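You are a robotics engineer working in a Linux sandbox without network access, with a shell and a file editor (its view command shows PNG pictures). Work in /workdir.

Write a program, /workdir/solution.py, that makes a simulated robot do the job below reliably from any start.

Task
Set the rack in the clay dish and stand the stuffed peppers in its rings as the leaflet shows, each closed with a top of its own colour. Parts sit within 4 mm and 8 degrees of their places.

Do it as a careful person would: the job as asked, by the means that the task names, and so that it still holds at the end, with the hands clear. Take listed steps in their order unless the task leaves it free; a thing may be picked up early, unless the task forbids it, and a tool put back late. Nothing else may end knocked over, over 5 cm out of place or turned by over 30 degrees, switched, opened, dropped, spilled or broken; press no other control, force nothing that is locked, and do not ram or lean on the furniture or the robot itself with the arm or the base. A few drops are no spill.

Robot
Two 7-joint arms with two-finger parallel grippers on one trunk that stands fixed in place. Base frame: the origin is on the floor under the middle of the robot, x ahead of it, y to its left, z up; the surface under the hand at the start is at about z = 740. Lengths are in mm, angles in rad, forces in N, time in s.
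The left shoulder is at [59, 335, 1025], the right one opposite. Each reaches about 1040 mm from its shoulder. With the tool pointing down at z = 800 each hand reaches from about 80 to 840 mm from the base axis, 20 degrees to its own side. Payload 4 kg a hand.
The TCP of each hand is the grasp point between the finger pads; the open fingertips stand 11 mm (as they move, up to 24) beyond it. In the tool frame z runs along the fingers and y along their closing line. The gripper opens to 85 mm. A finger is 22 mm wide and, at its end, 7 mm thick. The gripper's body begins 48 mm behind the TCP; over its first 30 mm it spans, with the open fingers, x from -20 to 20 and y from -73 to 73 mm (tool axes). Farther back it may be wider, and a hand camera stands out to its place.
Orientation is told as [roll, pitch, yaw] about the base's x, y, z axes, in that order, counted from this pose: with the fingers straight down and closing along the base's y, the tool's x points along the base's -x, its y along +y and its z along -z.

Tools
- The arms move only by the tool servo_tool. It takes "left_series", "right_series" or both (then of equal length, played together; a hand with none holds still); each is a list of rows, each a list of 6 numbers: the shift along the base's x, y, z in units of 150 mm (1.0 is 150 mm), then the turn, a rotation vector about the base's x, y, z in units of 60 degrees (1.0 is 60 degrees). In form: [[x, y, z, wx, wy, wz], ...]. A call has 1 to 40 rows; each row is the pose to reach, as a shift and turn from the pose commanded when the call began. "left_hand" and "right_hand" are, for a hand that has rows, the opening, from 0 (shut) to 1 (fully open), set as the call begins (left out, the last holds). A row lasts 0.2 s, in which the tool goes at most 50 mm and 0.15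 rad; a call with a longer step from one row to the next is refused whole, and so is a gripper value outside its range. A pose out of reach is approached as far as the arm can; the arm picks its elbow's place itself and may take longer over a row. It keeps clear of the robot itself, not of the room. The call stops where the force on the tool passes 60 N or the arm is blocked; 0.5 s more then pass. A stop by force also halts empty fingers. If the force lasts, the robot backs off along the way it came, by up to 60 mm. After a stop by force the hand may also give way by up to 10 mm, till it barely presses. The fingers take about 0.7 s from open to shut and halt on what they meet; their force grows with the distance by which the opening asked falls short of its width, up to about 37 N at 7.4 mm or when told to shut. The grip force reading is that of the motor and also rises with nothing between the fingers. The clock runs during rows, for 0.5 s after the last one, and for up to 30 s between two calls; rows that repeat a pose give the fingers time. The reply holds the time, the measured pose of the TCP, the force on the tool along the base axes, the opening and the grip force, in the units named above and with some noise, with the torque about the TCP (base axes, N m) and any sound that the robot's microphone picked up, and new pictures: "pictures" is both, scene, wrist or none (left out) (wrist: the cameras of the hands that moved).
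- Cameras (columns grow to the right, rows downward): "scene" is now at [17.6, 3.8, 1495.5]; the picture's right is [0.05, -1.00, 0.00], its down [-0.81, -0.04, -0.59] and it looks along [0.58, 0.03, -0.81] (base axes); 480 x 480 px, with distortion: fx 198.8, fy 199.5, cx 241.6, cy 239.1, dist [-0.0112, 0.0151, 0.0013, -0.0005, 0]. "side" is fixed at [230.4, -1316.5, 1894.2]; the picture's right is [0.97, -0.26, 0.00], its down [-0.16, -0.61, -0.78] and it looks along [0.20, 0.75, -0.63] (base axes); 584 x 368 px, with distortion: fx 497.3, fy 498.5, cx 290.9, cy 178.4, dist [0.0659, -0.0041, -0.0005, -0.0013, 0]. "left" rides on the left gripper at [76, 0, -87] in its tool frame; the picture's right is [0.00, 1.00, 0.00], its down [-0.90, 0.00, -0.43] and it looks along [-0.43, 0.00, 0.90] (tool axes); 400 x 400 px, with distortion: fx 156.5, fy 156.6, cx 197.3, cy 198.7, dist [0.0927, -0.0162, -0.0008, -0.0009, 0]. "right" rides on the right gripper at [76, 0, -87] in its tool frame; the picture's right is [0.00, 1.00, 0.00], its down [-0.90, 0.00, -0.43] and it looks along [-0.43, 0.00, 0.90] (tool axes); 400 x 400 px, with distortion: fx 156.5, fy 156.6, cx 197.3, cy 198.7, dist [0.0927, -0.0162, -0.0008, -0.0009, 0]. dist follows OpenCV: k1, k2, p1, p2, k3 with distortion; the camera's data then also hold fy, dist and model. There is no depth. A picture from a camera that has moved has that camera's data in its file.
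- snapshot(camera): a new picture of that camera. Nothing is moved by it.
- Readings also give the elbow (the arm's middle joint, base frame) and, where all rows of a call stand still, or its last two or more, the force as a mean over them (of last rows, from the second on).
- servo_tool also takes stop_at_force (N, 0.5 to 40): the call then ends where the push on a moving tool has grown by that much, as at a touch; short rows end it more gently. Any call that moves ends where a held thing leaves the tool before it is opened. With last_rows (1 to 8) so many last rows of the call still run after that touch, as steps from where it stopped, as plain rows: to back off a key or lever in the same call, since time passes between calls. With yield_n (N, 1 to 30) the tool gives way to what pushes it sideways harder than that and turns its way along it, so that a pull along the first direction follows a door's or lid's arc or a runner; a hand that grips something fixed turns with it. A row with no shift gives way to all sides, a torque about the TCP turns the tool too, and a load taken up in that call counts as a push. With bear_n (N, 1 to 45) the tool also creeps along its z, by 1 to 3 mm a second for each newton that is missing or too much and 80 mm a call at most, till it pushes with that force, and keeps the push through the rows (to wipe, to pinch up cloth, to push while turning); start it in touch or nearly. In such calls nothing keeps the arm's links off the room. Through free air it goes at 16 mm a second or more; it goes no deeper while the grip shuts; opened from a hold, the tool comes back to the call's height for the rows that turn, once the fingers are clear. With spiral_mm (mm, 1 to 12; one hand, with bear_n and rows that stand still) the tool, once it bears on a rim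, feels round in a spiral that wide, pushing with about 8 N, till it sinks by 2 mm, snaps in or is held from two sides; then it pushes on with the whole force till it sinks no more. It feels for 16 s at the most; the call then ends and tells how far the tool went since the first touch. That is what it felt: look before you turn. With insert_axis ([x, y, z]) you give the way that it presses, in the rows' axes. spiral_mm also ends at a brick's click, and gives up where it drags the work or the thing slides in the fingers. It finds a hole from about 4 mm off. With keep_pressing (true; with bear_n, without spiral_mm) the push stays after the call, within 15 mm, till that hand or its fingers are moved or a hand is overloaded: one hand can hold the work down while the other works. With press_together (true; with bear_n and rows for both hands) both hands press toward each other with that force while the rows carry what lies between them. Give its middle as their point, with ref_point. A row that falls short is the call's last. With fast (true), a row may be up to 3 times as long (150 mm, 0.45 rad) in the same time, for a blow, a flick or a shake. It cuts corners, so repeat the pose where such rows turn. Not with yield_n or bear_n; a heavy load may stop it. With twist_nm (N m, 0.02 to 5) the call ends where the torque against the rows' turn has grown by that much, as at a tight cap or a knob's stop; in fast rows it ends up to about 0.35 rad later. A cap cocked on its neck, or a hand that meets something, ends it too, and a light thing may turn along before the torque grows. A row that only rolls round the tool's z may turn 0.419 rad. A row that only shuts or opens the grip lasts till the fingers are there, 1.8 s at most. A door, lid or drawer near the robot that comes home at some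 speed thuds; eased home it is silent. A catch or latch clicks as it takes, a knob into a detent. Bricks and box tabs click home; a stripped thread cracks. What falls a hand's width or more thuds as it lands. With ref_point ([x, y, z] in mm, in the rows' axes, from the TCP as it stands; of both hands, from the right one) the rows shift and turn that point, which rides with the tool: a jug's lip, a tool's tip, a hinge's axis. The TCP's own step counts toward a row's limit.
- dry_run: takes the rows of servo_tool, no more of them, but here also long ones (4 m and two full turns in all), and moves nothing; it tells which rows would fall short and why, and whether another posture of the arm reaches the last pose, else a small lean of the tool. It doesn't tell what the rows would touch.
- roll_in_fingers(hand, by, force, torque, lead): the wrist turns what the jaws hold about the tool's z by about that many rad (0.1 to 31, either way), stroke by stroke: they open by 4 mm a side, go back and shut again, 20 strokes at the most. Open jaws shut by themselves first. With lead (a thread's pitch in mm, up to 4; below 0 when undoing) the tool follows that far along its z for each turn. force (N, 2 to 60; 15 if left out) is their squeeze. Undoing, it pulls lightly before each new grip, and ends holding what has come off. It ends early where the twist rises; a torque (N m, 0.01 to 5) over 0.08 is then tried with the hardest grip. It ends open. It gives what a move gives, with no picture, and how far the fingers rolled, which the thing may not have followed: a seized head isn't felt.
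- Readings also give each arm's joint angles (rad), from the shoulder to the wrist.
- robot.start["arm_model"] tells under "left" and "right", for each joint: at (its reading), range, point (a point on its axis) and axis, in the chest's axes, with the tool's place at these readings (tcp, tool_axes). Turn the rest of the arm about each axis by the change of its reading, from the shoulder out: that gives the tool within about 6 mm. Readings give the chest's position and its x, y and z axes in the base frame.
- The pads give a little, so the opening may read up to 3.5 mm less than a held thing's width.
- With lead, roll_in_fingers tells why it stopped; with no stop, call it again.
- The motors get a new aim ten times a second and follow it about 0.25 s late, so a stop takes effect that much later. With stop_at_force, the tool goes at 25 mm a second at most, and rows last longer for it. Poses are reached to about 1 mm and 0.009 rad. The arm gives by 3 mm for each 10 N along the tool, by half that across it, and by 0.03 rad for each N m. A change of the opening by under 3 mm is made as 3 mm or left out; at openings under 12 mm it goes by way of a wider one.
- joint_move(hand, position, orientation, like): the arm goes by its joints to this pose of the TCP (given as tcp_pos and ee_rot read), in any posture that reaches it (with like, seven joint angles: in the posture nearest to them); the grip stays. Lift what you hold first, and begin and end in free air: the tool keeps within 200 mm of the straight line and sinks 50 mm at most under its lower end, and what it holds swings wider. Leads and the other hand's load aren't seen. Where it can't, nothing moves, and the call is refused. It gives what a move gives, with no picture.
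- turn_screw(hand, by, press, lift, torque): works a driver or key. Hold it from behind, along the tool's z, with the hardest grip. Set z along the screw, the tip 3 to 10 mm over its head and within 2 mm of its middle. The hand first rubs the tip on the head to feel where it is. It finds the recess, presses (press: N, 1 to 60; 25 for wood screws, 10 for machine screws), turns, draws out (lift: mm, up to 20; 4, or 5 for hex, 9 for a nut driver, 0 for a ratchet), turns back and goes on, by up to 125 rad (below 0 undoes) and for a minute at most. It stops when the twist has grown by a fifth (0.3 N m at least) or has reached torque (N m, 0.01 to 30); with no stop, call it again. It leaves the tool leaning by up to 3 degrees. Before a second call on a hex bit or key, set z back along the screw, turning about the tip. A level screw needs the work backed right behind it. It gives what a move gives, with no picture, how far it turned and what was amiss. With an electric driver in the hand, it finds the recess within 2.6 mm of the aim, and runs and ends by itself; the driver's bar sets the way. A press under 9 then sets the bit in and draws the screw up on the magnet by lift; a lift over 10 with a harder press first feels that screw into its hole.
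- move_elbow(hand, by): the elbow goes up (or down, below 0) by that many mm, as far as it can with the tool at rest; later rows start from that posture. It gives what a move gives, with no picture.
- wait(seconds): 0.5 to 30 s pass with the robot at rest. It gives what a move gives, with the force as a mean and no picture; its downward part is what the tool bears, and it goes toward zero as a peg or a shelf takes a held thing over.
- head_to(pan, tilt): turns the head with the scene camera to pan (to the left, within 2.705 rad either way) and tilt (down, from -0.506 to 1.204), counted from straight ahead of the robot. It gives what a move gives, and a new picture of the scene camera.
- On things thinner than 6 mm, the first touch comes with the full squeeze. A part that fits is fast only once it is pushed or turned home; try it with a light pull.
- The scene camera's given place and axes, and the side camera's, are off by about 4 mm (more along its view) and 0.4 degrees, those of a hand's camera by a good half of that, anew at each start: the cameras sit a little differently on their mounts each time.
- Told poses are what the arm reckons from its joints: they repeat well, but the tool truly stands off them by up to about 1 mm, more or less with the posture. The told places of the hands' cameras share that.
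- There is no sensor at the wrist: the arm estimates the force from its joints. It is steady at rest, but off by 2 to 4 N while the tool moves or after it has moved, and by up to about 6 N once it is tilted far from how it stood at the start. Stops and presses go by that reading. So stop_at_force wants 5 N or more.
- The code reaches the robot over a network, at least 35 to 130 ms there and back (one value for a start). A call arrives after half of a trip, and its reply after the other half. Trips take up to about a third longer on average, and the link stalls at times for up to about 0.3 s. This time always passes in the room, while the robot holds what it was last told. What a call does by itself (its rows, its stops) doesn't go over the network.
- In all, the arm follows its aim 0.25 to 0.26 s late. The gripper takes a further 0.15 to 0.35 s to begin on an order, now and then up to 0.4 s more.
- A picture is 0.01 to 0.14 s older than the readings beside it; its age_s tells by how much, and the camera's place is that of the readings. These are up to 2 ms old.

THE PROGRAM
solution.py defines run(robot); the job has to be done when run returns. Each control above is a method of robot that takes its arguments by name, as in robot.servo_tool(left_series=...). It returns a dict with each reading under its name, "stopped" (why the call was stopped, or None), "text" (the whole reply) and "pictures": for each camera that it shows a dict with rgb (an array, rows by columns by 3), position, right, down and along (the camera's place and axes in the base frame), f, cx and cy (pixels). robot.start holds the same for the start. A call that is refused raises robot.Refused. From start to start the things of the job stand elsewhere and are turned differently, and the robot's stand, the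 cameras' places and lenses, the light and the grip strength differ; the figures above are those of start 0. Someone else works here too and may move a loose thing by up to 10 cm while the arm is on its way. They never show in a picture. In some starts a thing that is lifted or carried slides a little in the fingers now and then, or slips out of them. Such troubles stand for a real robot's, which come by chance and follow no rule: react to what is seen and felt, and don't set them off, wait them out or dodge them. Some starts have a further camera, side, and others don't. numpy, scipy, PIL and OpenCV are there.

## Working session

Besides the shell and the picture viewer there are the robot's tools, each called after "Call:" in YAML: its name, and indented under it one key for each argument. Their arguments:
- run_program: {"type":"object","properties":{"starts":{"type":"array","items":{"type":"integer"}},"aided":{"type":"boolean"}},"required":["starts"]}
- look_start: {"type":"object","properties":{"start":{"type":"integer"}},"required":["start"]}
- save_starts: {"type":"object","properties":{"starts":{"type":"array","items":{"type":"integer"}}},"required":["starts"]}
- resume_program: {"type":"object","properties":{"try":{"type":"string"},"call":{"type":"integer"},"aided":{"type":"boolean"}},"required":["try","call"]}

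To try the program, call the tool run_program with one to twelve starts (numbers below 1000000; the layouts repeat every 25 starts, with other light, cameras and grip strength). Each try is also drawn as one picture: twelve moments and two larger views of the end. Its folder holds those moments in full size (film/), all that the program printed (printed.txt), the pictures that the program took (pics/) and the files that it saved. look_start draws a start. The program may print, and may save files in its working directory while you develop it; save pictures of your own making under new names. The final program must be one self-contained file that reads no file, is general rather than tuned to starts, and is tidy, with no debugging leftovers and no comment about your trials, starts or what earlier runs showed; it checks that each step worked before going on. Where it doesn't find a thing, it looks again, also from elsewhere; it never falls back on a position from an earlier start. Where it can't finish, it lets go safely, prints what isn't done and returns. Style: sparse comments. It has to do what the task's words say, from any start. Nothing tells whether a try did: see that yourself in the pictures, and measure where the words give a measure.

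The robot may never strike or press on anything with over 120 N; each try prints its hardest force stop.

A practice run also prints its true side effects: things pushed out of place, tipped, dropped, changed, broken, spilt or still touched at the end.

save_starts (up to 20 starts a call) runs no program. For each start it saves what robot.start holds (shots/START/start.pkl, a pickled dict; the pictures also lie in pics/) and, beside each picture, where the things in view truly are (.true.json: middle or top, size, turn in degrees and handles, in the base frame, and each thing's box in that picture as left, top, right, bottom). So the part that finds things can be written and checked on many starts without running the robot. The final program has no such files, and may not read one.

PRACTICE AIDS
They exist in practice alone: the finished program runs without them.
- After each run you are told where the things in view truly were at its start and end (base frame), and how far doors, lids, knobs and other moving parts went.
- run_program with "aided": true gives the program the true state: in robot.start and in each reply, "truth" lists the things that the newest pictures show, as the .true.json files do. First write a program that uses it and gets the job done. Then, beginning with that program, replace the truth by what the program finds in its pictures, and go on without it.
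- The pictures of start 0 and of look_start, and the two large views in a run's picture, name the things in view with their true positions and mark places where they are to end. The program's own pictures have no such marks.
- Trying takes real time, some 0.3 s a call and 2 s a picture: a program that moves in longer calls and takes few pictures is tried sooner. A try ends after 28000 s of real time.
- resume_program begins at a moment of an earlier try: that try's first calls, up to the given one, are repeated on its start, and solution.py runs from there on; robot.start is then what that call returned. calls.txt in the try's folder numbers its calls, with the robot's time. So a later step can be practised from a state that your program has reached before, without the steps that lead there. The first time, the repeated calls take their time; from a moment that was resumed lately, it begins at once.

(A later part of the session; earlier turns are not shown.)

```bash
cd /workdir && cat src/c4_scene.py src/d_arm.py
```

```text
# ---------------------------------------------------------------- what is where

NEEDED = Counter((kind, colour) for kind in ('pepper', 'top') for colour, _ in PATTERN)

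# How far a thing may be off its believed pose: sideways, in height, in tilt and in turn.
LOOSE, STANDING, HELD = (8, 8, .15, .1), (4, .01, 1e-4, .1), (2.5, 4, .03, .05)

# A thing whose measured tilt and height are within these of a level surface stands flat on it.
FLAT = {'dish': (.06, 8), 'rack': (.03, 3), 'pepper': (.18, 6), 'top': (.12, 5)}

# Gloss pales the dish's rim on the side of the room's light, which shifts its outline by this much.
GLOSS_SHIFT = np.array([1., -.5, 0])


class Scene:
    """The believed poses of the dish, the rack, the peppers and the tops."""

    def __init__(self):
        self.dish = self.rack = None
        self.parts = []
        self.spots = []
        self.phantoms = []
        self.traces = {}

    @property
    def things(self):
        return [thing for thing in (self.dish, self.rack) if thing] + self.parts

    def missing(self):
        return NEEDED - Counter((part.kind, part.colour) for part in self.parts)

    def forget(self, thing):
        self.parts = [part for part in self.parts if part is not thing]
        self.traces[thing.kind, thing.colour] = Thing('top', thing.colour, pose((*thing.middle[:2], BOARD)))
        if thing is self.rack:
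            self.rack = None

    def cloud(self, start, end, reach, but=None):
        """Surface points of the things that lie near a stretch, seen from above."""
        points = np.vstack([np.empty((0, 3))] + [thing.hull for thing in self.things if thing is not but])
        way, off = (end - start)[:2], (points - start)[:, :2]
        return points[norm(off - np.outer((off @ way / (way @ way + 1e-6)).clip(0, 1), way)) < reach]

    def ceiling(self, start, end, but=None):
        return self.cloud(start, end, 170, but)[:, 2].max(initial=BOARD + 40)

    def rack_place(self):
        return pose(-GLOSS_SHIFT) @ raised(self.dish.T, DISH_FLOOR)

    def pepper_place(self, k):
        """The ring's middle, drawn a little towards where it would be if the rack sat dead centre."""
        ring = self.rack.T @ pose(ring_place(PATTERN[k][1]))
        ideal = min((apply(self.rack_place(), side * ring_place(PATTERN[k][1])) for side in (1, -1)), key=lambda at: norm(at - ring[:3, 3]))
        return pose(((ideal - ring[:3, 3]) * (.5, .5, 0)).clip(-1, 1)) @ ring

    def top_place(self, pepper):
        return raised(pepper.T, TOP_SEAT)

    def rack_seated(self, within=12.):
        return bool(self.dish and self.rack) and self.sits(self.rack, self.rack_place(), within)

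    def sits(self, thing, place, within):
        """A top is judged as measured; the others count only once they have been found to stand flat."""
        off = thing.middle - apply(place, (0, 0, MIDDLES[thing.kind]))
        lean, height = (.15, 5) if thing.kind == 'top' else (.005, 2)
        return norm(off[:2]) < within and np.hypot(tilt(thing.T) / lean, off[2] / height) < 1

    def sitting(self, kind, colour, place):
        return next((part for part in self.parts if (part.kind, part.colour) == (kind, colour) and self.sits(part, place, 6.5)), None)

    def pepper_in(self, k):
        return self.sitting('pepper', PATTERN[k][0], self.pepper_place(k))

    def top_on(self, k):
        pepper = self.pepper_in(k)
        return pepper and self.sitting('top', pepper.colour, self.top_place(pepper))

    def seated(self):
        rings = range(len(PATTERN)) if self.rack_seated() else []
        return [part for k in rings for part in (self.pepper_in(k), self.top_on(k)) if part]

    def in_dish(self, thing):
        return (abs(apply(inv(self.dish.T), thing.middle)[:2]) < (122, 110)).all()

    def sights(self, thing, views):
        others = [other for other in self.things if other is not thing]
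        least = .35 if thing.colour in COLOURS else .15
        near = sorted((view for view in views if view.shows(thing) > least), key=lambda view: norm(view.eye - thing.middle))
        return [Sight(view, others) for view in near[:4]]

    def track(self, thing, views, spread=None, limit=8.):
        """Refits a thing and returns a mark for the fit; zero if the views do not show it within the limit of where it was believed to be."""
        trial, sights = Thing(thing.kind, thing.colour, thing.T), self.sights(thing, views)
        if not sights:
            return 0.
        mark = fit(trial, sights, (6, 4, 3, 2), spread or (STANDING if tilt(thing.T) < .005 else LOOSE))
        if thing.colour in COLOURS:
            mark = .4 * mark + .6 * likeness(trial, sights, any_shade=len(sights) == 1)
        if mark < (.42 if len(sights) == 1 else .52) or norm((trial.middle - thing.middle) * (1, 1, .5)) > limit:
            return 0.
        thing.T = trial.T
        return mark

    def hidden(self, thing, view):
        """True if the hand or other things hide too much of a thing for the view to tell anything about it."""
        return all(len(sight.edges(thing, 3)[0]) < 15 for sight in self.sights(thing, [view]))

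    def still_there(self, thing, view, limit):
        before = thing.T
        found = self.track(thing, [view], STANDING if thing is self.dish else HELD, limit)
        thing.T = before
        return found or self.hidden(thing, view)

    def confirm_place(self, thing, place, view):
        """Measures the place for a held thing once more; False if it is not as it was."""
        if thing.kind != 'top' and not self.still_there(self.dish, view, 6):
            return False
        if thing.kind == 'rack':
            return True
        holder = self.rack if thing.kind == 'pepper' else min(self.seated(), key=lambda part: norm(part.middle - place[:3, 3]))
        return self.track(holder, [view], limit=5) or self.hidden(holder, view)

    def gone(self, part, views):
        due, met, _ = np.sum([np.zeros(3)] + [sight.overlap(part, True) for sight in self.sights(part, views)], 0)
        return due > 150 and met < .4 * due

    def level(self, thing, views):
        """Refits a thing as standing flat, if it seems to."""
        floors = [self.rack_place()[2, 3]] if thing.kind != 'dish' and self.in_dish(thing) else [TABLE, BOARD]
        floor = min(floors, key=lambda z: abs(z - thing.T[2, 3]))
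        if tilt(thing.T) < FLAT[thing.kind][0] and abs(floor - thing.T[2, 3]) < FLAT[thing.kind][1]:
            thing.T = pose((*thing.middle[:2], floor)) @ yawed(heading(thing.T[:3, 0]))
            self.track(thing, views)

    def measure(self, thing, views):
        """Finds a thing's pose afresh from close views; False if it is not there."""
        if thing is self.dish:
            return self.follow_dish(views)
        mark = self.track(thing, views, LOOSE, 15)
        if thing.colour in COLOURS and mark < .8:
            other, found = explain(thing.middle, thing.colour, [thing.kind], self.sights(thing, views))
            if other > mark + .08:
                mark, thing.T = other, found.T
        found = mark > (.52 if thing.kind == 'top' and tilt(thing.T) > 1.6 else .6)
        if found:
            self.level(thing, views)
        return found

    def follow_dish(self, views):
        """Brings the dish up to date; if it was moved, what it holds has gone along."""
        if self.dish and self.track(self.dish, views):
            return True
        support, found = find_large('dish', views, [], (450, -450, TABLE), (920, 650, BOARD))
        if support < .6:
            return False
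        self.level(found, views)
        if self.dish:
            found.T = found.T @ yawed(np.pi * (found.T[:3, 0] @ self.dish.T[:3, 0] < 0))
            for thing in [thing for thing in self.things[1:] if self.in_dish(thing)]:
                thing.T = found.T @ inv(self.dish.T) @ thing.T
        self.dish = found
        return True

    def update(self, views, least):
        """Drops what is no longer in its place and searches for all that is missing."""
        if not self.follow_dish(views):
            return
        self.parts = [part for part in self.parts if not self.gone(part, views)]
        if not self.rack or not (self.seated() or self.track(self.rack, views, LOOSE)):
            support, found = find_large('rack', views, self.parts, (400, -450, TABLE), (950, 650, BOARD + 30))
            self.rack = found if support > .6 else None
        if self.rack:
            self.level(self.rack, views)
        for mark, part in self.signs(views, {colour for _, colour in self.missing()}, (640, 20), (340, 700), .3):
            if mark > (least if (part.kind, part.colour) in self.missing() else .75):
                self.add(part, views)

    def signs(self, views, colours, middle, reach, faintest):
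        """What may be a pepper or a top not yet known, the likeliest first.

        A sign counts less in mid-air, among the leaflet's pictures, and where a closer look has found nothing.
        """
        high = BOARD + (95 if any(self.in_dish(part) for part in self.parts) else 45)
        found = []
        for mark, part in search(views, self.things, colours, (*np.subtract(middle, reach), TABLE + 8), (*np.add(middle, reach), high), faintest):
            afloat = part.hull[:, 2].min() > BOARD + 8 and not len(self.cloud(part.middle, part.middle, 35))
            refuted = any(norm(part.middle - phantom) < 25 for phantom in self.phantoms)
            found.append((mark - .12 * afloat - .15 * (part.middle[0] > LEAFLET_X + 20) - .08 * refuted, part))
        return sorted(found, key=first, reverse=True)

    def add(self, part, views):
        if all(norm(part.middle - other.middle) > 22 for other in self.parts):
            self.parts.append(part)
            self.level(part, views)

    def note_spot(self, thing):
        """Remembers a place where something has stood flat."""
        level = min(TABLE, BOARD, key=lambda z: abs(z - thing.T[2, 3]))
        if thing.kind != 'top' and tilt(thing.T) < .12 and abs(level - thing.T[2, 3]) < 5 and not self.in_dish(thing):
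            self.spots.append(np.array([*thing.middle[:2], level]))

    def free_spots(self, part):
        """Places where the part may be set aside, with a cost that grows with doubt, crowding and distance."""
        foot = np.array([*part.middle[:2], min(TABLE, BOARD, key=lambda z: abs(z - part.hull[:, 2].min()))])
        spots = [(0, spot) for spot in self.spots] + [(3, foot)] * (not self.in_dish(part))
        costs = []
        for doubt, spot in spots:
            room = norm((self.cloud(spot, spot, 80, part) - spot)[:, :2]).min(initial=80)
            if room > 42:
                costs.append((doubt + (80 - room) / 12 + norm(spot - foot) / 400 + norm(spot - self.dish.middle) / 200, spot))
        return sorted(costs, key=first)[:4]

# ---------------------------------------------------------------- arms

WRIST, UPPER_ARM, FOREARM = 309.4, 420.8, 314.4
EASY = [0, .2, 0, 1.8, 0, 1.05, 0]


def hand_pose(at, azimuth, lean):
    """Fingers down and leaning towards the azimuth, with the camera on that side."""
    return pose(at) @ yawed(azimuth) @ pitched(-lean) @ FLIP


def swing_and_twist(T):
    down = T[:3, 2]
    swing = unit(np.cross(-UP, down)) * np.arccos(np.clip(-down[2], -1, 1))
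    return swing, heading((pose(turn=-swing) @ T)[:3, 0])


class Arm:
    def __init__(self, robot, name):
        self.robot, self.name = robot, name
        self.side = 1 if name == 'left' else -1
        model = robot.start['arm_model'][name]
        self.shoulder = np.array(model['point'][1]) + robot.start['chest position']
        self.parked = hand_pose((400, 560 * self.side, 1000), .4 * self.side, .1)
        self.read(robot.start)
        self.aim = self.T
        roll = robot.start[name + '_joint angles'][6] * np.sign(np.dot(model['axis'][6], UP))
        self.twist = self.twist_near(self.T, roll)
        self.correction = np.eye(4)

    def read(self, reply):
        self.reply = reply
        self.T = pose(reply[self.name + '_tcp_pos'], Rotation.from_euler('xyz', reply[self.name + '_ee_rot']).as_rotvec())
        self.T = self.T @ np.diag([-1., 1., -1., 1.])
        self.opening = reply[self.name + '_opening']
        self.squeeze = reply[self.name + '_finger_force']

    def twist_near(self, T, roll=0.):
        """The hand's turn about the upright, counted so that the last joint stays near that roll."""
        straight = heading(T[:3, 3] - self.shoulder) + roll
        return straight + wrap(swing_and_twist(T)[1] - straight)

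    def strain(self, T):
        """How awkward a pose is for the arm; infinite if out of reach."""
        arm = T[:3, 3] - WRIST * T[:3, 2] - self.shoulder
        length = norm(arm)
        other = self.parked[:2, 3] * (1, -1)
        if not 275 < length < 722 or arm[0] < 60 or min(norm(T[:2, 3] - other), norm((arm + self.shoulder)[:2] - other)) < 290:
            return np.inf
        along = (UPPER_ARM ** 2 - FOREARM ** 2 + length ** 2) / (2 * length)
        elbow = unit(arm) * along + unit(UP - unit(arm) * unit(arm)[2]) * np.sqrt(UPPER_ARM ** 2 - along ** 2)
        forearm = unit(arm - elbow)
        bend = np.arctan2(T[:3, 2] @ np.cross(unit(np.cross(UP, arm)), forearm), T[:3, 2] @ forearm)
        roll = abs(wrap(swing_and_twist(T)[1] - heading(arm)))
        if bend > 1.95 or roll > 2.5:
            return np.inf
        stretch, crossing = max(length - 670, 330 - length, 0), max(-self.side * T[1, 3] - 120, 0)
        return .3 * roll ** 2 + (stretch / 40) ** 2 + (crossing / 90) ** 2 + min(max(.65 - bend, 0) / .14, 4.5) ** 2

    def contorted(self):
        joints = self.reply[self.name + '_joint angles']
        return min(joints[1], joints[5]) < 0 or max(abs(joints[0]), abs(joints[2]), abs(joints[4])) > 1.8

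    def path(self, goals, step):
        poses, start, twist = [], self.aim, self.twist
        for goal in goals:
            swings = swing_and_twist(start)[0], swing_and_twist(goal)[0]
            turn = self.twist_near(goal) - twist
            shift = goal[:3, 3] - start[:3, 3]
            count = int(max(norm(shift) / step, np.hypot(norm(swings[1] - swings[0]), turn) / .125)) + 1
            for k in np.arange(1, count + 1) / count:
                poses.append(pose(start[:3, 3] + k * shift, swings[0] + k * (swings[1] - swings[0])) @ yawed(twist + k * turn) @ FLIP)
            start, twist = goal, twist + turn
        return poses

    def rows(self, poses):
        return [[float(v) for v in (*(T[:3, 3] - self.aim[:3, 3]) / 150,
                                    *Rotation.from_matrix(T[:3, :3] @ self.aim[:3, :3].T).as_rotvec() / (np.pi / 3))] for T in poses]

    def go(self, *goals, step=45., grip=None, rest=0, **options):
        """Moves through the goals and tells whether the hand got there."""
        poses = self.path(goals or [self.aim], step)
        poses += poses[-1:] * rest
        if grip is not None:
            options[self.name + '_hand'] = grip / 85
        while poses:
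            part, poses = poses[:22], poses[22:]
            self.read(self.robot.servo_tool(**{self.name + '_series': self.rows(part)}, **options))
            short = 'out of reach' in self.reply['text'] or norm(self.T[:3, 3] - part[-1][:3, 3]) > 12
            arrived = not (short or self.reply['stopped'])
            if short and not self.reply['stopped']:
                self.read(self.robot.wait(seconds=1))
            self.aim = part[-1] if arrived else self.T
            self.twist += wrap(swing_and_twist(self.aim)[1] - self.twist)
            if not arrived:
                return False
        return True

    def home(self):
        """Goes to a high pose in the arm's easiest posture."""
        goal = hand_pose((450, 260 * self.side, 1000), 0, .1)
        try:
            self.read(self.robot.joint_move(hand=self.name, position=goal[:3, 3].tolist(), orientation=[0, .1, np.pi], like=EASY))
            self.aim, self.twist = self.T, self.twist_near(self.T)
        except self.robot.Refused:
            self.go(goal)

    def picture(self):
        return self.robot.snapshot(camera=self.name)['pictures'][self.name]

    def look(self):
        return View(self.picture(), self.correction, self.opening)

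    def holds(self, grip):
        return self.opening > grip.ask + .5 and self.squeeze > 2.5
```

```bash
cd /workdir && cat src/e_plan.py
```

```text
# ---------------------------------------------------------------- planning

# Height of the grasp on the thing, reach of the fingertips past it, width there, and the openings to come, hold and let go.
Grip = namedtuple('Grip', 'height over width wide ask free')
SHOULDER, WAIST, ENDS = Grip(47, 12, 47.5, 66, 43, 58), Grip(35, 8, 45, 66, 40.5, 58), Grip(30, 17.5, 60, 78, 55.5, 74)
BY_STEM, BY_RIM = Grip(28, 7.5, 9.6, 36, 7, 25), Grip(8, 6, 40, 58, 36, 52)
SPOKE = Grip(RING_HEIGHT, 12, 26.4, 50, 18, 50)

Plan = namedtuple('Plan', 'cost arm grip spin hold')

# Tilts at which a part may be let go: a pepper stands or lies, a top rights itself.
LYING = 1.45
RESTS = {'pepper': (0, LYING, -LYING), 'top': (0, .35, -.35, .7, -.7)}


def holds(thing):
    """Ways to hold a thing: cost, grip and the hand's pose in the thing's frame."""
    def hold(grip, at, azimuth, lean):
        return hand_pose(at + grip.height * UP, azimuth, lean) @ pose((0, 0, grip.over - fingertip(grip.width)))

    if thing.kind == 'rack':
        return [(6 * lean ** 2, SPOKE, hold(SPOKE, ring_place(bearing) / 2, np.radians(bearing + side), lean))
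                for bearing in (0, 60, 120) for side in (-90, 90) for lean in (0, .15, .3, .4)]
    usual, other = (SHOULDER, WAIST) if thing.kind == 'pepper' else (BY_STEM, BY_RIM)
    leans = np.arange(-20, 20) * .16
    ways = [(4 * (lean - .48) ** 2, usual, lean) for lean in leans if -.05 - tilt(thing.T) < lean < .85]
    if tilt(thing.T) > 1:
        ways += [(5, other, lean) for lean in leans]
    found = [(cost, grip, hold(grip, 0, 0, lean)) for cost, grip, lean in ways if grip is not BY_STEM or lean > -.85]
    if thing.kind == 'pepper' and tilt(thing.T) > 1:
        across = pose(ENDS.height * UP) @ pitched(-LYING) @ pose(-ENDS.height * UP)
        found += [(8, ENDS, across @ hold(ENDS, 0, side, 0)) for side in (-np.pi / 2, np.pi / 2)]
    return found + [(cost + 4, grip._replace(wide=grip.width + 7, free=grip.width + 7), hold) for cost, grip, hold in found]


def spins(thing):
    """Turns about its own axis that leave a thing looking the same."""
    count = 2 if thing.kind == 'rack' else 24
    return [yawed(2 * np.pi * k / count) for k in range(count)]


def hover(T, distance):
    """The pose from which the open fingers come straight down round the thing."""
    return pose(distance * unit(UP - T[:3, 1] * T[2, 1])) @ T


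def leaflet_cost(corners):
    return (max((corners[:, 0] - LEAFLET_X - corners[:, 2] + TABLE).max() + 15, 0) / 20) ** 2


class Planner:
    def __init__(self, scene):
        self.scene = scene
        self.failed = []

    def cost(self, arm, T, grip, opening, cloud, ground):
        """How poor a pose of the hand is for gripping or letting go."""
        lean = np.arccos(np.clip(-T[2, 2], -1, 1))
        if lean > 1.05:
            return np.inf
        corners = hand_corners(grip.width)
        heights = apply(T, corners)[:, 2] - ground
        body = heights[corners[:, 2] < -40].min()
        cost = max(arm.strain(T), arm.strain(raised(T, 80))) if heights.min() > 1.5 and body > 12 else np.inf
        gap = min(hand_gap(hover(T, h), opening, cloud) for h in (0, 18, 40)) if cost < np.inf else 0
        if gap < 1.5:
            return np.inf
        cost += (max(9 - gap, 0) / 3) ** 2 + (max(35 - body, 0) / 12) ** 2 + (max(lean - .7, 0) / .2) ** 2 + 8 * T[2, 1] ** 2
        cost += sum(6 for F in self.failed if norm(F[:3, 3] - T[:3, 3]) < 25 and np.trace(F[:3, :3].T @ T[:3, :3]) > 2.75)
        return cost + leaflet_cost(apply(T, corners))

    def sites(self, thing, goal, grip, hold, tilted):
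        """Where the thing can be let go: cost, the place and the thing's attitude there."""
        if goal:
            return [(0, goal(), np.eye(4))]
        found = []
        for rest in RESTS.get(thing.kind, ()):
            low = apply(pitched(rest), HULLS[thing.kind])[:, 2].min()
            drop = max(low + 3 - apply(pitched(rest) @ hold, hand_corners(grip.width))[:, 2].min(), 0)
            if drop < 10:
                futile = rest != 0 and abs(rest) > tilted - .7
                attitude = pose(-apply(pitched(rest), (0, 0, MIDDLES[thing.kind])) * (1, 1, 0) + (drop - low) * UP) @ pitched(rest)
                found += [(cost + (drop / 4) ** 2 + 6 * rest ** 2 + 25 * futile, pose(spot), attitude) for cost, spot in self.scene.free_spots(thing)]
        return found

    def placing(self, arm, thing, goal, grip, hold, tilted):
        """The best way to set a held thing down: cost, the place and the thing's pose on it."""
        options = [(np.inf, None, None)]
        for cost, place, attitude in sorted(self.sites(thing, goal, grip, hold, tilted), key=first):
            if cost < options[0][0]:
                cloud = self.scene.cloud(place[:3, 3], place[:3, 3], 200, thing)
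                options += [(cost + self.cost(arm, place @ spin @ attitude @ hold, grip, grip.free, cloud, place[2, 3]), place, spin @ attitude)
                            for spin in spins(thing)]
                options.sort(key=first)
        return options[0]

    def plan(self, arms, thing, goal):
        """The best way to take a thing to its goal, or to a free spot if it has none; the first arm is preferred."""
        cloud, ground = self.scene.cloud(thing.middle, thing.middle, 200, thing), max(thing.hull[:, 2].min(), TABLE)
        if thing.kind == 'rack':
            cloud = np.vstack([cloud, thing.hull[HULLS['rack'][:, 2] > RING_HEIGHT + 5]])
        best = Plan(np.inf, *[None] * 4)
        for (cost, grip, hold), (rank, arm) in itertools.product(sorted(holds(thing), key=first), enumerate(arms)):
            if rank + cost < best.cost:
                pick = min((Plan(rank + cost + self.cost(arm, thing.T @ spin @ hold, grip, grip.wide, cloud, ground), arm, grip, spin, hold)
                            for spin in spins(thing)), key=first)
                if pick.cost < best.cost:
                    best = min(best, pick._replace(cost=pick.cost + self.placing(arm, thing, goal, grip, hold, tilt(thing.T))[0]), key=first)
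        return best

    def obstacle(self, arms, thing, waiting):
        """The part that is best moved to get at a thing, if any would help; a top goes before its pepper."""
        scene, parts = self.scene, self.scene.parts

        def stack(part):
            """The part and what lies on it, from the top down."""
            return sorted((other for other in parts if other is not thing and norm((other.middle - part.middle)[:2]) < 25
                           and other.middle[2] >= part.middle[2]), key=lambda other: -other.middle[2])

        near = [part for part in parts if part not in (thing, *waiting) and norm((part.middle - thing.middle)[:2]) < 100]
        options = [(np.inf, None)]
        for part in near:
            effort = min(self.plan(arms, stack(part)[0], None).cost, 60)
            for group in (stack(part), near):
                scene.parts = [other for other in parts if other not in group]
                options.append((effort + self.plan(arms, thing, None).cost + 4 * len(group), stack(part)[0]))
                scene.parts = parts
        return min(options, key=first)[1]

    def vantages(self, arm, thing, count):
        """Hand poses from which the camera sees the thing slantwise and from well separated sides."""
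        middle = thing.middle
        rise = self.scene.ceiling(middle, middle) + (140 if thing.colour in COLOURS else 190) - middle[2]
        cloud = self.scene.cloud(middle, middle, 120, thing) - middle
        options = []
        for bearing, slant in itertools.product(np.arange(12) * np.pi / 6, (.8, .4)):
            way = np.array([slant * np.cos(bearing), slant * np.sin(bearing), 1])
            hidden = (norm(np.cross(cloud, unit(way)))[cloud @ way > 15] < 14).sum()
            base = min(hidden / 4, 4) + 1.5 * ((slant < .6) == (thing.colour in COLOURS))
            for turn, lean in itertools.product((-1.2, -.6, 0, .6, 1.2), (.1, .45, .8)):
                T = hand_pose((0, 0, 0), heading(middle - arm.shoulder) + turn, lean)
                T[:3, 3] = middle + rise * way - apply(T, MOUNT[:3, 3])
                x, y, z = apply(inv(T @ MOUNT), middle)
                off = np.hypot(x / .8, (y + .4 * z) / .4) / max(z, 1)
                if off < 1:
                    options.append((base + off ** 2 + arm.strain(T) + leaflet_cost(apply(T, hand_corners(85))), bearing, T))
        chosen = []
        for _ in range(count):
            best = min(options, key=lambda option: option[0] + sum(12 * max(np.cos(option[1] - b), 0) ** 2 for _, b, _ in chosen),
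                       default=(np.inf,))
            chosen += [best] * bool(best[0] < np.inf)
        return sorted((T for _, _, T in chosen), key=lambda T: norm(T[:3, 3] - arm.aim[:3, 3]))
```

```bash
cd /workdir && cat src/f_job.py
```

```text
# ---------------------------------------------------------------- the job

# Places of the left hand (x, y, lean) for a look over the table, and for a second look if something is not found.
STATIONS = [(450, 260, .1), (640, 200, .45), (620, 400, .45)]
MORE_STATIONS = [(330, 120, 0), (330, 420, 0), (520, 540, .3), (740, 380, .6), (720, 90, .6)]
ATTEMPTS = 8
CENTRED = 2.2

Load = namedtuple('Load', 'thing grip hold origin')


class Setback(Exception):
    """A step did not go as planned."""


class Job:
    def __init__(self, robot):
        self.robot = robot
        self.arms = [Arm(robot, 'left'), Arm(robot, 'right')]
        self.scene = Scene()
        self.planner = Planner(self.scene)
        self.arm = self.load = None
        self.attempts = Counter()

    # moving

    def use(self, arm):
        """Makes this the working arm; the other one gets out of its way."""
        if self.arm not in (None, arm):
            self.across(self.arm.parked)
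        self.arm = arm

    def arm_for(self, y):
        return self.arm if abs(y) < 120 else self.arms[int(y < 0)]

    def relax(self):
        self.rise()
        self.arm.home()

    def rise(self):
        return self.arm.go(raised(self.arm.aim, max(990 - self.arm.aim[2, 3], 0)), step=30)

    def go(self, *goals, **options):
        if not self.arm.go(*goals, **options):
            if self.load:
                self.check_load()
            self.planner.failed += goals[-1:]
            raise Setback(f'the {self.arm.name} arm did not get there')

    def across(self, goal, **options):
        """Goes to the goal at a height where the hand and its load clear everything on the way."""
        if not self.load and self.arm.contorted():
            self.relax()
        arm, start, thing = self.arm, self.arm.aim, self.load and self.load.thing
        points = np.vstack([hand_corners(min(arm.opening, 45))] + ([apply(inv(self.load.hold), HULLS[thing.kind])] if thing else []))
        depth = max((points @ -T[2, :3]).max() for T in [start] + arm.path([goal], 100))
        level = self.scene.ceiling(start[:3, 3], goal[:3, 3], thing) + 14 + depth
        if start[2, 3] < level - 3:
            self.go(raised(start, level - start[2, 3]), step=30)
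        if goal[2, 3] < level - 3:
            self.go(raised(goal, level - goal[2, 3]))
        self.go(goal, step=30 if goal[2, 3] < level - 3 else 45, **options)

    def feel_to(self, goal, force, step):
        """Moves until the hand touches something; returns how far it then is from the goal."""
        self.arm.go(goal, step=step, stop_at_force=force)
        return norm(self.arm.T[:3, 3] - goal[:3, 3])

    # looking

    def wake(self):
        """Brings both arms into an easy posture, finds how their cameras sit and takes a first look round."""
        views = []
        for arm in self.arms:
            arm.home()
        for arm in self.arms[::-1]:
            self.use(arm)
            pictures = [self.robot.start['pictures'][arm.name]]
            for x, y, lean in STATIONS:
                arm.go(hand_pose((x, y * arm.side, 1000), 0, lean), grip=85)
                pictures.append(arm.picture())
            arm.correction = calibrate(pictures[1:])
            views += [View(picture, arm.correction, 85) for picture in pictures]
        self.survey(views)

    def tour(self, stations):
        views = []
        for arm in sorted(self.arms, key=lambda arm: arm is not self.arm):
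            self.use(arm)
            views += [self.look_from(hand_pose((x, y * arm.side, 1000), 0, lean), grip=85) for x, y, lean in stations]
            if self.scene.dish and len(self.scene.cloud(self.scene.dish.middle, self.scene.dish.middle, 90)):
                views += self.look_at(self.scene.dish)
        return views

    def survey(self, views=None):
        """Looks for whatever is not known, from further places if need be."""
        scene = self.scene
        views = views or self.tour(STATIONS)
        scene.update(views, SURE)
        for need in scene.missing().keys() & scene.traces.keys():
            self.hunt(scene.traces.pop(need), views)
        if not (scene.dish and scene.rack) or scene.missing():
            scene.update(views + self.tour(MORE_STATIONS), .52)

    def hunt(self, trace, views):
        """Looks round the place where a part was lost, and closely at each faint sign of it."""
        scene = self.scene
        self.use(self.arm_for(trace.middle[1]))
        for _, sign in scene.signs(views + self.look_at(trace, 3), {trace.colour}, trace.middle[:2], 160, .15)[:4]:
            self.use(self.arm_for(sign.middle[1]))
            close = self.look_at(sign, 3)
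            for mark, part in scene.signs(close, {trace.colour}, sign.middle[:2], 30, .15)[:1]:
                if mark > .5:
                    return scene.add(part, close)

    def look_from(self, T, **options):
        """A view from this pose, or from as near to it as the hand gets."""
        try:
            self.across(T, **options)
        except Setback:
            view = self.arm.look()
            self.relax()
            return view
        return self.arm.look()

    def look_at(self, thing, count=2):
        return [self.look_from(T) for T in self.planner.vantages(self.arm, thing, count)]

    def inspect(self, thing, views=()):
        """Measures a thing from close by and makes sure that its neighbours are where they were."""
        scene = self.scene
        views = list(views) + self.look_at(thing, 3 if thing is scene.dish else 2)
        if not scene.measure(thing, views):
            scene.phantoms.append(thing.middle)
            self.lose(thing, 'is not where it was')
        for part in scene.parts:
            if part is not thing and norm(part.middle - thing.middle) < 130 and not scene.in_dish(part) and scene.gone(part, views):
                self.lose(part, 'is not where it was')
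        return views

    def lose(self, thing, why):
        self.scene.forget(thing)
        raise Setback(f'the {thing} {why}')

    def check_load(self, view=None):
        """Makes sure that the load is still held; returns the hand's pose in its frame, as measured in the view."""
        thing, grip, hold, _ = self.load
        if not self.arm.holds(grip):
            self.load, thing.T = None, self.arm.T @ inv(hold)
            self.lose(thing, 'is not in the fingers')
        pivot = pose((0, 0, fingertip(grip.width) - grip.over))
        best = (0., self.arm.T @ inv(hold))
        for swing in (0, .25, -.25, .5, -.5, .8, -.8) if view else ():
            if best[0] < .72:
                thing.T = self.arm.T @ pivot @ pitched(swing) @ inv(hold @ pivot)
                mark = self.scene.track(thing, [view], LOOSE if thing.kind == 'rack' else HELD, 12) - .1 * abs(swing)
                best = max(best, (mark, thing.T), key=first)
        thing.T = best[1]
        if view and not (best[0] or self.scene.hidden(thing, view)):
            raise Setback(f'the {thing} is not held as it should be')
        return inv(thing.T) @ self.arm.T

    # handling

    def pick(self, thing, plan, views):
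        arm, grip, scene = self.arm, plan.grip, self.scene
        thing.T = thing.T @ plan.spin
        self.across(hover(thing.T @ plan.hold, 65), grip=grip.wide, rest=2)
        view = arm.look()
        if not (scene.still_there(thing, view, 7) and scene.track(thing, views + [view])):
            self.lose(thing, 'has moved')
        goal = thing.T @ plan.hold
        if self.feel_to(goal, 8, 5) > 7:
            self.planner.failed.append(goal)
            raise Setback(f'something is in the way of the {thing}')
        if not scene.still_there(thing, arm.look(), 6):
            self.lose(thing, 'has moved')
        if grip.width == BY_STEM.width:
            arm.go(grip=16, rest=3)
        arm.go(grip=grip.ask, rest=5)
        scene.note_spot(thing)
        hold = inv(thing.T) @ arm.T
        if thing.kind != 'rack':
            hold = hold @ pose((0, apply(inv(hold), grip.height * UP)[1], 0))
        self.load = Load(thing, grip, hold, arm.T)
        if not arm.holds(grip):
            self.planner.failed.append(goal)
        self.check_load()
        self.go(raised(arm.aim, scene.ceiling(thing.middle, thing.middle, thing) + 14 - thing.hull[:, 2].min()), step=25)
        return self.check_load(arm.look())

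    def put(self, goal, hold, tilted):
        """Sets the load down at its goal, or at a free spot if it has none or cannot be brought there as it is held."""
        arm, scene, (thing, grip, _, _) = self.arm, self.scene, self.load
        cost, place, local = self.planner.placing(arm, thing, goal, grip, hold, tilted)
        if cost == np.inf and goal:
            return self.put(None, hold, tilted)
        if cost == np.inf:
            raise Setback(f'there is no way to set the {thing} down')
        for last in (False, False, True):
            if goal:
                hand = goal() @ local @ hold
                back = 0 if thing.kind == 'rack' else 75
                height = scene.ceiling(hand[:3, 3], hand[:3, 3], thing) + (60 if thing.kind == 'rack' else 15) - place[2, 3]
                self.across(pose(height * UP - back * unit(hand[:3, 0] * (1, 1, 0))) @ hand)
                self.check_load()
                view = arm.look()
                hold = self.check_load(view)
                if not scene.confirm_place(thing, goal(), view):
                    raise Setback(f'the place for the {thing} is not as it was')
                place = goal()
            hand = place @ local @ hold
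            self.across(raised(hand, {'rack': 48, 'pepper': 38, 'top': 20}[thing.kind]))
            self.check_load()
            self.feel_to(raised(hand, 9), 6, 5)
            if not arm.reply['stopped']:
                lag = (arm.aim - arm.T)[:3, 3] * (.7, .7, 0)
                self.feel_to(pose(lag - 4 * UP) @ hand, 5, 2.5)
            self.check_load()
            short = arm.T[2, 3] - hand[2, 3]
            if short < (14 if not goal else 9 if last or thing.kind == 'pepper' else 3):
                break
            if last or not goal:
                self.planner.failed.append(hand)
                raise Setback(f'the {thing} does not go down into its place')
        thing.T = place @ local
        self.let_go()

    def let_go(self):
        arm, grip = self.arm, self.load.grip
        self.load = None
        arm.go(raised(arm.aim, arm.T[2, 3] - arm.aim[2, 3]), grip=grip.free, rest=4)
        self.go(hover(arm.aim, 30), raised(hover(arm.aim, 30), 60), step=20)

    def transfer(self, thing, goal, waiting=()):
        """Takes a thing to its goal. If it has none or lies too badly for that, it is set on a free spot.

        waiting lists the things that cannot be reached till this one is out of the way.
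        """
        scene = self.scene
        self.use(self.arm_for(thing.middle[1] if thing.kind == 'rack' or not goal else (2 * thing.middle[1] + goal()[1, 3]) / 3))
        if thing.kind == 'rack':
            self.inspect(scene.dish)
        views, tilted = self.inspect(thing), tilt(thing.T)
        if not waiting and (thing in scene.seated() or thing is scene.rack and scene.rack_seated(CENTRED)):
            return
        arms = sorted(self.arms, key=lambda arm: arm is not self.arm)
        plan = self.planner.plan(arms, thing, goal)
        if goal and plan.cost > 25:
            aside = self.planner.plan(arms, thing, None)
            if aside.cost < plan.cost - 10:
                plan, goal = aside, None
        if plan.cost == np.inf:
            obstacle = self.planner.obstacle(arms, thing, waiting) if len(waiting) < 4 else None
            if not obstacle:
                raise Setback(f'the {thing} cannot be reached')
            self.transfer(obstacle, None, (*waiting, thing))
            return self.transfer(thing, None, (*waiting, obstacle))
        self.use(plan.arm)
        self.put(goal, self.pick(thing, plan, views), tilted)
        view = self.arm.look()
        if not (thing.kind == 'pepper' and scene.in_dish(thing) and scene.track(thing, [view], limit=5) > .6):
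            views = self.inspect(thing, [view])
            if thing.kind == 'rack':
                scene.track(scene.dish, views)

    def recover(self):
        """Sets a load back where it came from and brings the open hand up."""
        arm = self.arm
        if self.load:
            thing, grip, _, origin = self.load
            if arm.holds(grip):
                try:
                    self.across(raised(origin, 20))
                except Setback:
                    pass
                self.feel_to(raised(arm.aim, origin[2, 3] - 2 - arm.aim[2, 3]), 5, 3)
            self.scene.forget(thing)
            self.load = None
            arm.go(grip=grip.free, rest=4)
        if not self.rise():
            arm.home()

    # deciding

    def open_steps(self):
        """What is still to be done, in the leaflet's order: a name, the kind and colour needed, and the place for it."""
        scene = self.scene
        name = 'set the rack in the dish'
        if not scene.rack_seated(CENTRED if self.attempts[name] < 3 and not scene.seated() else 12):
            return [(name, ('rack', 'wire'), scene.dish and scene.rack_place)]
        rings = [(k, colour) for k, (colour, _) in enumerate(PATTERN)]
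        return ([(f'stand a {colour} pepper in ring {k + 1}', ('pepper', colour), partial(scene.pepper_place, k))
                 for k, colour in rings if not scene.pepper_in(k)] +
                [(f'close the {colour} pepper in ring {k + 1}', ('top', colour), scene.pepper_in(k) and partial(scene.top_place, scene.pepper_in(k)))
                 for k, colour in rings if not scene.top_on(k)])

    def step(self):
        """Does the next thing that can be done; False if there is none."""
        scene = self.scene
        if not scene.dish:
            return False
        seated = scene.seated()
        strays = [part for part in scene.parts if scene.in_dish(part) and part not in seated]
        for name, need, goal in self.open_steps():
            fitting = [thing for thing in scene.things if (thing.kind, thing.colour) == need and thing not in seated]
            if not (goal and fitting) or self.attempts[name] >= ATTEMPTS:
                continue
            thing = min(fitting, key=lambda thing: norm(thing.middle - goal()[:3, 3]) + 500 * (tilt(thing.T) > 1) - 2000 * (thing in strays))
            blocking = [stray for stray in strays if stray is not thing and self.attempts[str(stray)] < ATTEMPTS]
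            if blocking:
                thing, goal = max(blocking, key=lambda stray: stray.middle[2]), None
            self.attempts[name if goal else str(thing)] += 1
            self.transfer(thing, goal)
            return True
        return False

    def final_check(self):
        """Looks the dish over once more; True if nothing has changed."""
        scene, before = self.scene, len(self.open_steps())
        if scene.dish:
            views = self.look_at(scene.dish, 4)
            scene.update(views, SURE)
            for top in [part for part in scene.seated() if part.kind == 'top']:
                if not (scene.track(top, views, LOOSE) and top in scene.seated()):
                    self.inspect(top)
        return len(self.open_steps()) == before

    def run(self):
        action = self.wake
        for _ in range(120):
            try:
                if action:
                    action()
                    action = None
                if not self.step() and self.final_check():
                    break
            except (Setback, self.robot.Refused) as setback:
                print(f'Looking again: {setback}.')
                self.recover()
                action = self.survey
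        self.use(None)
        for name, _, _ in self.open_steps():
            print(f'Not done: {name}.')


def run(robot):
    Job(robot).run()
```

```bash
cd /workdir && cat zdev.py ev.py rl.py
```

```text
# ---- development logging (not part of the final program)
import pickle, time, traceback
_f=open('log.txt','w');LOG=[];TR=[]
def log(*a): _f.write(' '.join(str(np.round(x,1)) if isinstance(x,np.ndarray) else '%.2f'%x if isinstance(x,float) else str(x) for x in a)+'\n');_f.flush()
def tname(th): return {'pepper':f'stuffed {th.colour} pepper','top':f'{th.colour} pepper top','rack':'pepper rack','dish':'clay dish'}[th.kind]
def vs(th):
    c=[t for t in TR if t['name']==tname(th)];m=apply(th.T,(0,0,{'pepper':30,'top':17.5,'rack':38.5,'dish':20}[th.kind]))
    s=f'{th} at {np.round(m)} tilt {np.degrees(tilt(th.T)):.0f}'
    if not c: return s
    t=min(c,key=lambda t:norm(m-t['centre']));return s+f" err {np.round(m-t['centre'],1)} true tilt {t['tilt']}"
JOB=[None];T0=time.time()
class Spy:
    def __init__(s,r): s.r=r;s.start=r.start;s.Refused=r.Refused;s.n=0;s.keep('start',{},r.start)
    def keep(s,name,kw,reply):
        d={k:v for k,v in reply.items() if k not in('pictures',)}
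        d['pictures']={n:{**c,'rgb':cv2.imencode('.png',c['rgb'])[1]} for n,c in reply.get('pictures',{}).items()}
        d['tag']=name;d['n']=s.n;d['kw']={k:v for k,v in kw.items() if 'series' not in k};j=JOB[0]
        if name=='snapshot':
            a=j.arm;d['opening']=a.opening;d['fix']=a.correction;d['T']=a.T;d['belief']=[(t.kind,t.colour,t.T.copy()) for t in j.scene.things]
            TR[:]=reply.get('truth',[])
        LOG.append(d)
    def __getattr__(s,name):
        def call(**kw):
            s.n+=1
            try: reply=getattr(s.r,name)(**kw)
            except s.Refused as e: log('REFUSED',s.n,name,e);raise
            s.keep(name,kw,reply)
            if reply.get('stopped') and 'stop_at_force' not in kw: log('  STOPPED',s.n,name,reply['stopped'])
            return reply
        return call
def trace(cls,name,fmt):
    f=getattr(cls,name)
    def g(s,*a,**k):
        r=f(s,*a,**k);m=fmt(s,r,*a,**k)
        if m: log(f'[{JOB[0].robot.n}]',name,*m)
        return r
    setattr(cls,name,g)
_fit,_like=fit,likeness;LAST=[0.,0.]
def fit(*a): LAST[0]=float(_fit(*a));return LAST[0]
def likeness(*a,**k): LAST[1]=float(_like(*a,**k));return LAST[1]
trace(Scene,'track',lambda s,r,th,v,*a,**k:(float(r) or 'FAIL',len(v),*LAST,vs(th)))
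trace(Scene,'measure',lambda s,r,th,v:(r or 'FAIL',vs(th)))
trace(Scene,'update',lambda s,r,v,l:(len(v),len(s.things),'missing',dict(s.missing()),'real t',time.time()-T0))
trace(Planner,'plan',lambda s,r,a,th,g:(float(r.cost),r.arm and r.arm.name,r.grip and r.grip.height,r.arm and float(np.arccos(-r.hold[2,2])*np.sign(r.hold[0,2])),bool(g)))
trace(Job,'feel_to',lambda s,r,g,*a:(s.arm.T[:3,3]-g[:3,3],s.arm.reply['stopped'] and 'touch',s.arm.reply[s.arm.name+'_wrist_force'],s.arm.opening,s.arm.squeeze))
trace(Arm,'go',lambda s,r,*g,**k:not r and 'stop_at_force' not in k and ('NOT THERE',s.T[:3,3],g and g[-1][:3,3],s.reply['text'][-150:].replace('\n','|')))
_tr=Job.transfer
def _transfer(s,th,goal,depth=()):
    log(f'[{s.robot.n}] ===',th,'goal' if goal else 'aside','t',s.arm.reply['t']);return _tr(s,th,goal,depth)
Job.transfer=_transfer
_se=Setback.__init__
def _sinit(s,m): log(f'[{JOB[0].robot.n}] !!! SETBACK',m);_se(s,m)
Setback.__init__=_sinit
DROP=0.
_ac=Job.across;RNG=[None];DONE=[None,0]
def _across(s,goal,**k):
    if DROP and s.load and s.arm.holds(s.load.grip):
        DONE[:]=[s.load,DONE[1]+1 if s.load is DONE[0] else 0];rng=RNG[0];th=s.load.thing
        if DONE[1]<2 and rng.random()<DROP*(.4,.6)[DONE[1]]*(1.5 if th.kind=='rack' else 1) and len(RNG)<6:
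            RNG.append(1);P=s.arm.path([raised(goal,max(s.arm.aim[2,3]-goal[2,3],0))],45);i=int(min(rng.random()*1.25,.999)*len(P))
            _ac(s,P[i]);log(f'[{s.robot.n}] ### TEST DROP',th,s.arm.T[:3,3])
            s.arm.go(P[min(i+2,len(P)-1)],grip=s.load.grip.free,rest=2);s.arm.go(grip=s.load.grip.ask,rest=3);s.check_load()
    return _ac(s,goal,**k)
Job.across=_across
FLIP_N=0
def flip(j):
    j.wake();sc=j.scene;rng=RNG[0];tops=[p for p in sc.parts if p.kind=='top']
    tops=sorted(tops,key=lambda p:(p.colour=='green')+rng.random()*1.2)[:abs(FLIP_N)];done=[]
    for th in tops:
        try:
            j.use(j.arms[int(th.middle[1]<0)]);views=j.inspect(th);best=(np.inf,);cloud=sc.cloud(th.middle,th.middle,200,th)
            for lean,sg in((.85,1),(1.,1),(-.8,-1),(-.95,-1)):
                hold=hand_pose(28*UP,0,lean)@pose((0,0,7.5-fingertip(9.6)))
                for sp in spins(th):
                    out=pose((th.middle[0]+(15 if th.middle[0]>500 else -15),min(th.middle[1],430),th.middle[2]+30))@yawed(heading((th.T@sp)[:3,0]))@pitched(sg*2.25)@pose((0,0,-10))@hold
                    out=raised(out,max(BOARD+8-apply(out,hand_corners(40))[:,2].min(),0));c=j.planner.cost(j.arm,th.T@sp@hold,BY_STEM,36,cloud,th.hull[:,2].min())+j.arm.strain(out)+j.arm.strain(raised(out,80))+6*rng.random()+1e3*(hand_gap(out,40,cloud)<8)
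                    if c<best[0]: best=(c,sp,hold,out)
            log('flip',th,float(best[0]),best[-1][:3,3] if best[1:] else '')
            if best[0]>200: continue
            j.pick(th,Plan(0,j.arm,BY_STEM,best[1],best[2]),views);j.across(best[3]);j.load=None;j.arm.go(grip=50,rest=6);j.rise();sc.forget(th);done.append(th)
        except Setback: j.recover()
    if FLIP_N>0: j.use(None);j.__init__(j.robot);j.robot.start={**j.robot.start,**j.robot.wait(seconds=1),'pictures':{h:j.robot.r.snapshot(camera=h)['pictures'][h] for h in('left','right')}};j.arms=[Arm(j.robot,h) for h in('left','right')];return
    log('### TOUR',j.robot.n);j.tour(STATIONS);log('### MORE',j.robot.n);j.tour(MORE_STATIONS)
    TT={tuple(np.round(np.array(t['centre'])/10)):t for d in LOG[-40:] if d['tag']=='snapshot' for t in d.get('truth',[]) if t['name'].endswith('top') and t['tilt']>60}
    for t in TT.values():
        th=Thing('top','red',pose(np.array(t['centre'])-10*UP));j.use(j.arms[int(th.middle[1]<0)]);log('### CLOSE',j.robot.n,t);j.look_at(th,3)
RESUME=''
OLD=[]
def resume(j):
    n=int(RESUME.split(':')[1]);S=[d for d in OLD if d['tag']=='snapshot'];sc=j.scene
    for a in j.arms: a.correction=[d['fix'] for d in S if a.name in d['pictures']][-1]
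    last=[d for d in S if d['n']<=n][-1];nxt=next(d for d in S if d['n']>n);j.arm=j.arms['right' in last['pictures']]
    B=[Thing(*b) for b in nxt['belief']];sc.dish=B[0];sc.rack=next((b for b in B if b.kind=='rack'),None);sc.parts=[b for b in B if b.colour in COLOURS]
    for b in S[8]['belief'][1:]: sc.note_spot(Thing(*b))
    for need in sc.missing(): sc.traces[need]=Thing('top',need[1],pose((*j.arm.T[:2,3],BOARD)))
    j.wake=lambda:(j.recover(),j.survey())
trace(Scene,'signs',lambda s,r,v,*a:(len(v),'; '.join(f'{m:.2f} {vs(t)}' for m,t in r[:3] if len(r)<12 or len(a[0])<3)))
def run(robot):
    RNG[0]=np.random.default_rng(int(abs(np.sum(robot.start['left_tcp_pos'])+np.sum(robot.start['right_joint angles'])+(0 if RESUME else np.sum(robot.start['pictures']['left']['position'])))*1000))
    if RESUME:
        OLD[:]=pickle.load(open('/workdir/runs/'+RESUME.split(':')[0]+'/log.pkl','rb'));robot.start={**robot.start,'arm_model':OLD[0]['arm_model']}
    JOB[0]=Job(Spy(robot))
    try:
        if RESUME: resume(JOB[0])
        if FLIP_N: flip(JOB[0])
        if FLIP_N>=0: JOB[0].run()
    except Exception: log(traceback.format_exc());raise
    finally: pickle.dump(LOG,open('log.pkl','wb'));log('end real',time.time()-T0)
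import sys;sys.path.insert(0,'/workdir')
from dev import *
import re
ALL=[]
for r in sorted(sum([glob.glob('/workdir/runs/'+a+'*') for a in sys.argv[1:]],[]),key=os.path.getmtime):
    try: L=pickle.load(open(r+'/log.pkl','rb'))
    except Exception: print(r,'no log');continue
    S=[d for d in L if d['tag']=='snapshot' and d.get('truth')]
    txt=open(r+'/log.txt').read();out=''
    if S:
        T=truths(S[-3:]);g=lambda k:[t for t in T if tkind(t)[0]==k]
        try:
            D=tpose(g('dish')[0]);R=tpose(g('rack')[0]);E=[]
            for c,b in PATTERN:
                pd,pr=apply(D,ring_place(b))[:2],apply(R,ring_place(b))[:2]
                if D[:3,0]@R[:3,0]<0: pr=apply(R,-ring_place(b))[:2]
                p,t=(min((x for x in g(k) if tkind(x)[1]==c),key=lambda x:norm(x['centre'][:2]-pd)) for k in('pepper','top'))
                P,Q=np.array(p['centre'][:2]),np.array(t['centre'][:2]);E.append([*(P-pd),*(P-pr),*(Q-P),*(Q-pd),t['tilt'],t['centre'][2]])
            E=np.array(E);ALL.append(E);m=norm(E[:,:8].reshape(-1,4,2)).max(0)
            out=f'rack {(R-D)[:3,3]} max p-dish %.1f p-rack %.1f t-p %.1f t-dish %.1f'%tuple(m)+f' tilt {E[:,8].max()} z {E[:,9].min()}-{E[:,9].max()}'
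        except Exception as e: out='incomplete '+repr(e)
    print(os.path.basename(r),out,txt.strip().split('\n')[-1][:40],re.findall(r'\[(\d+)\] !!! SETBACK',txt))
if ALL:
    E=np.vstack(ALL);E=E[norm(E[:,:8])<15];print('mean',E.mean(0)[:8],'sd',E.std(0)[:8])
import sys;sys.path.insert(0,'/workdir')
from dev import *
def load(name):
    L=run(name);return {d['n']:d for d in L}
def view(d):
    h=hand(d);return View(d['pictures'][h],d['fix'],d['opening'])
def belief(d): return [Thing(*b) for b in d['belief']]
def side(d): return next((h for h in('left','right') if h+'_hand' in d['kw'] or d['kw'].get('hand')==h or d['kw'].get('camera')==h),None)
def snap(L,n):
    while L[n]['tag']!='snapshot': n-=1
    return L[n]
def tile(v,t,r=75,s=2,extra=()):
    a=overlay(v,[t,*extra],s,(t.middle,r));u=(v.project(t.middle)*s).astype(int).clip(0,400*s)
    m=np.pad(cv2.resize(np.uint8(v.vivid[...,COLOURS.index(t.colour)]*255),None,fx=s,fy=s),r*s)[u[1]:u[1]+2*r*s,u[0]:u[0]+2*r*s];return np.vstack([a,np.dstack([m]*3)])
def near(B,kind,at): return min((b for b in B if b.kind==kind),key=lambda b:norm(b.middle[:len(at)]-at))
```

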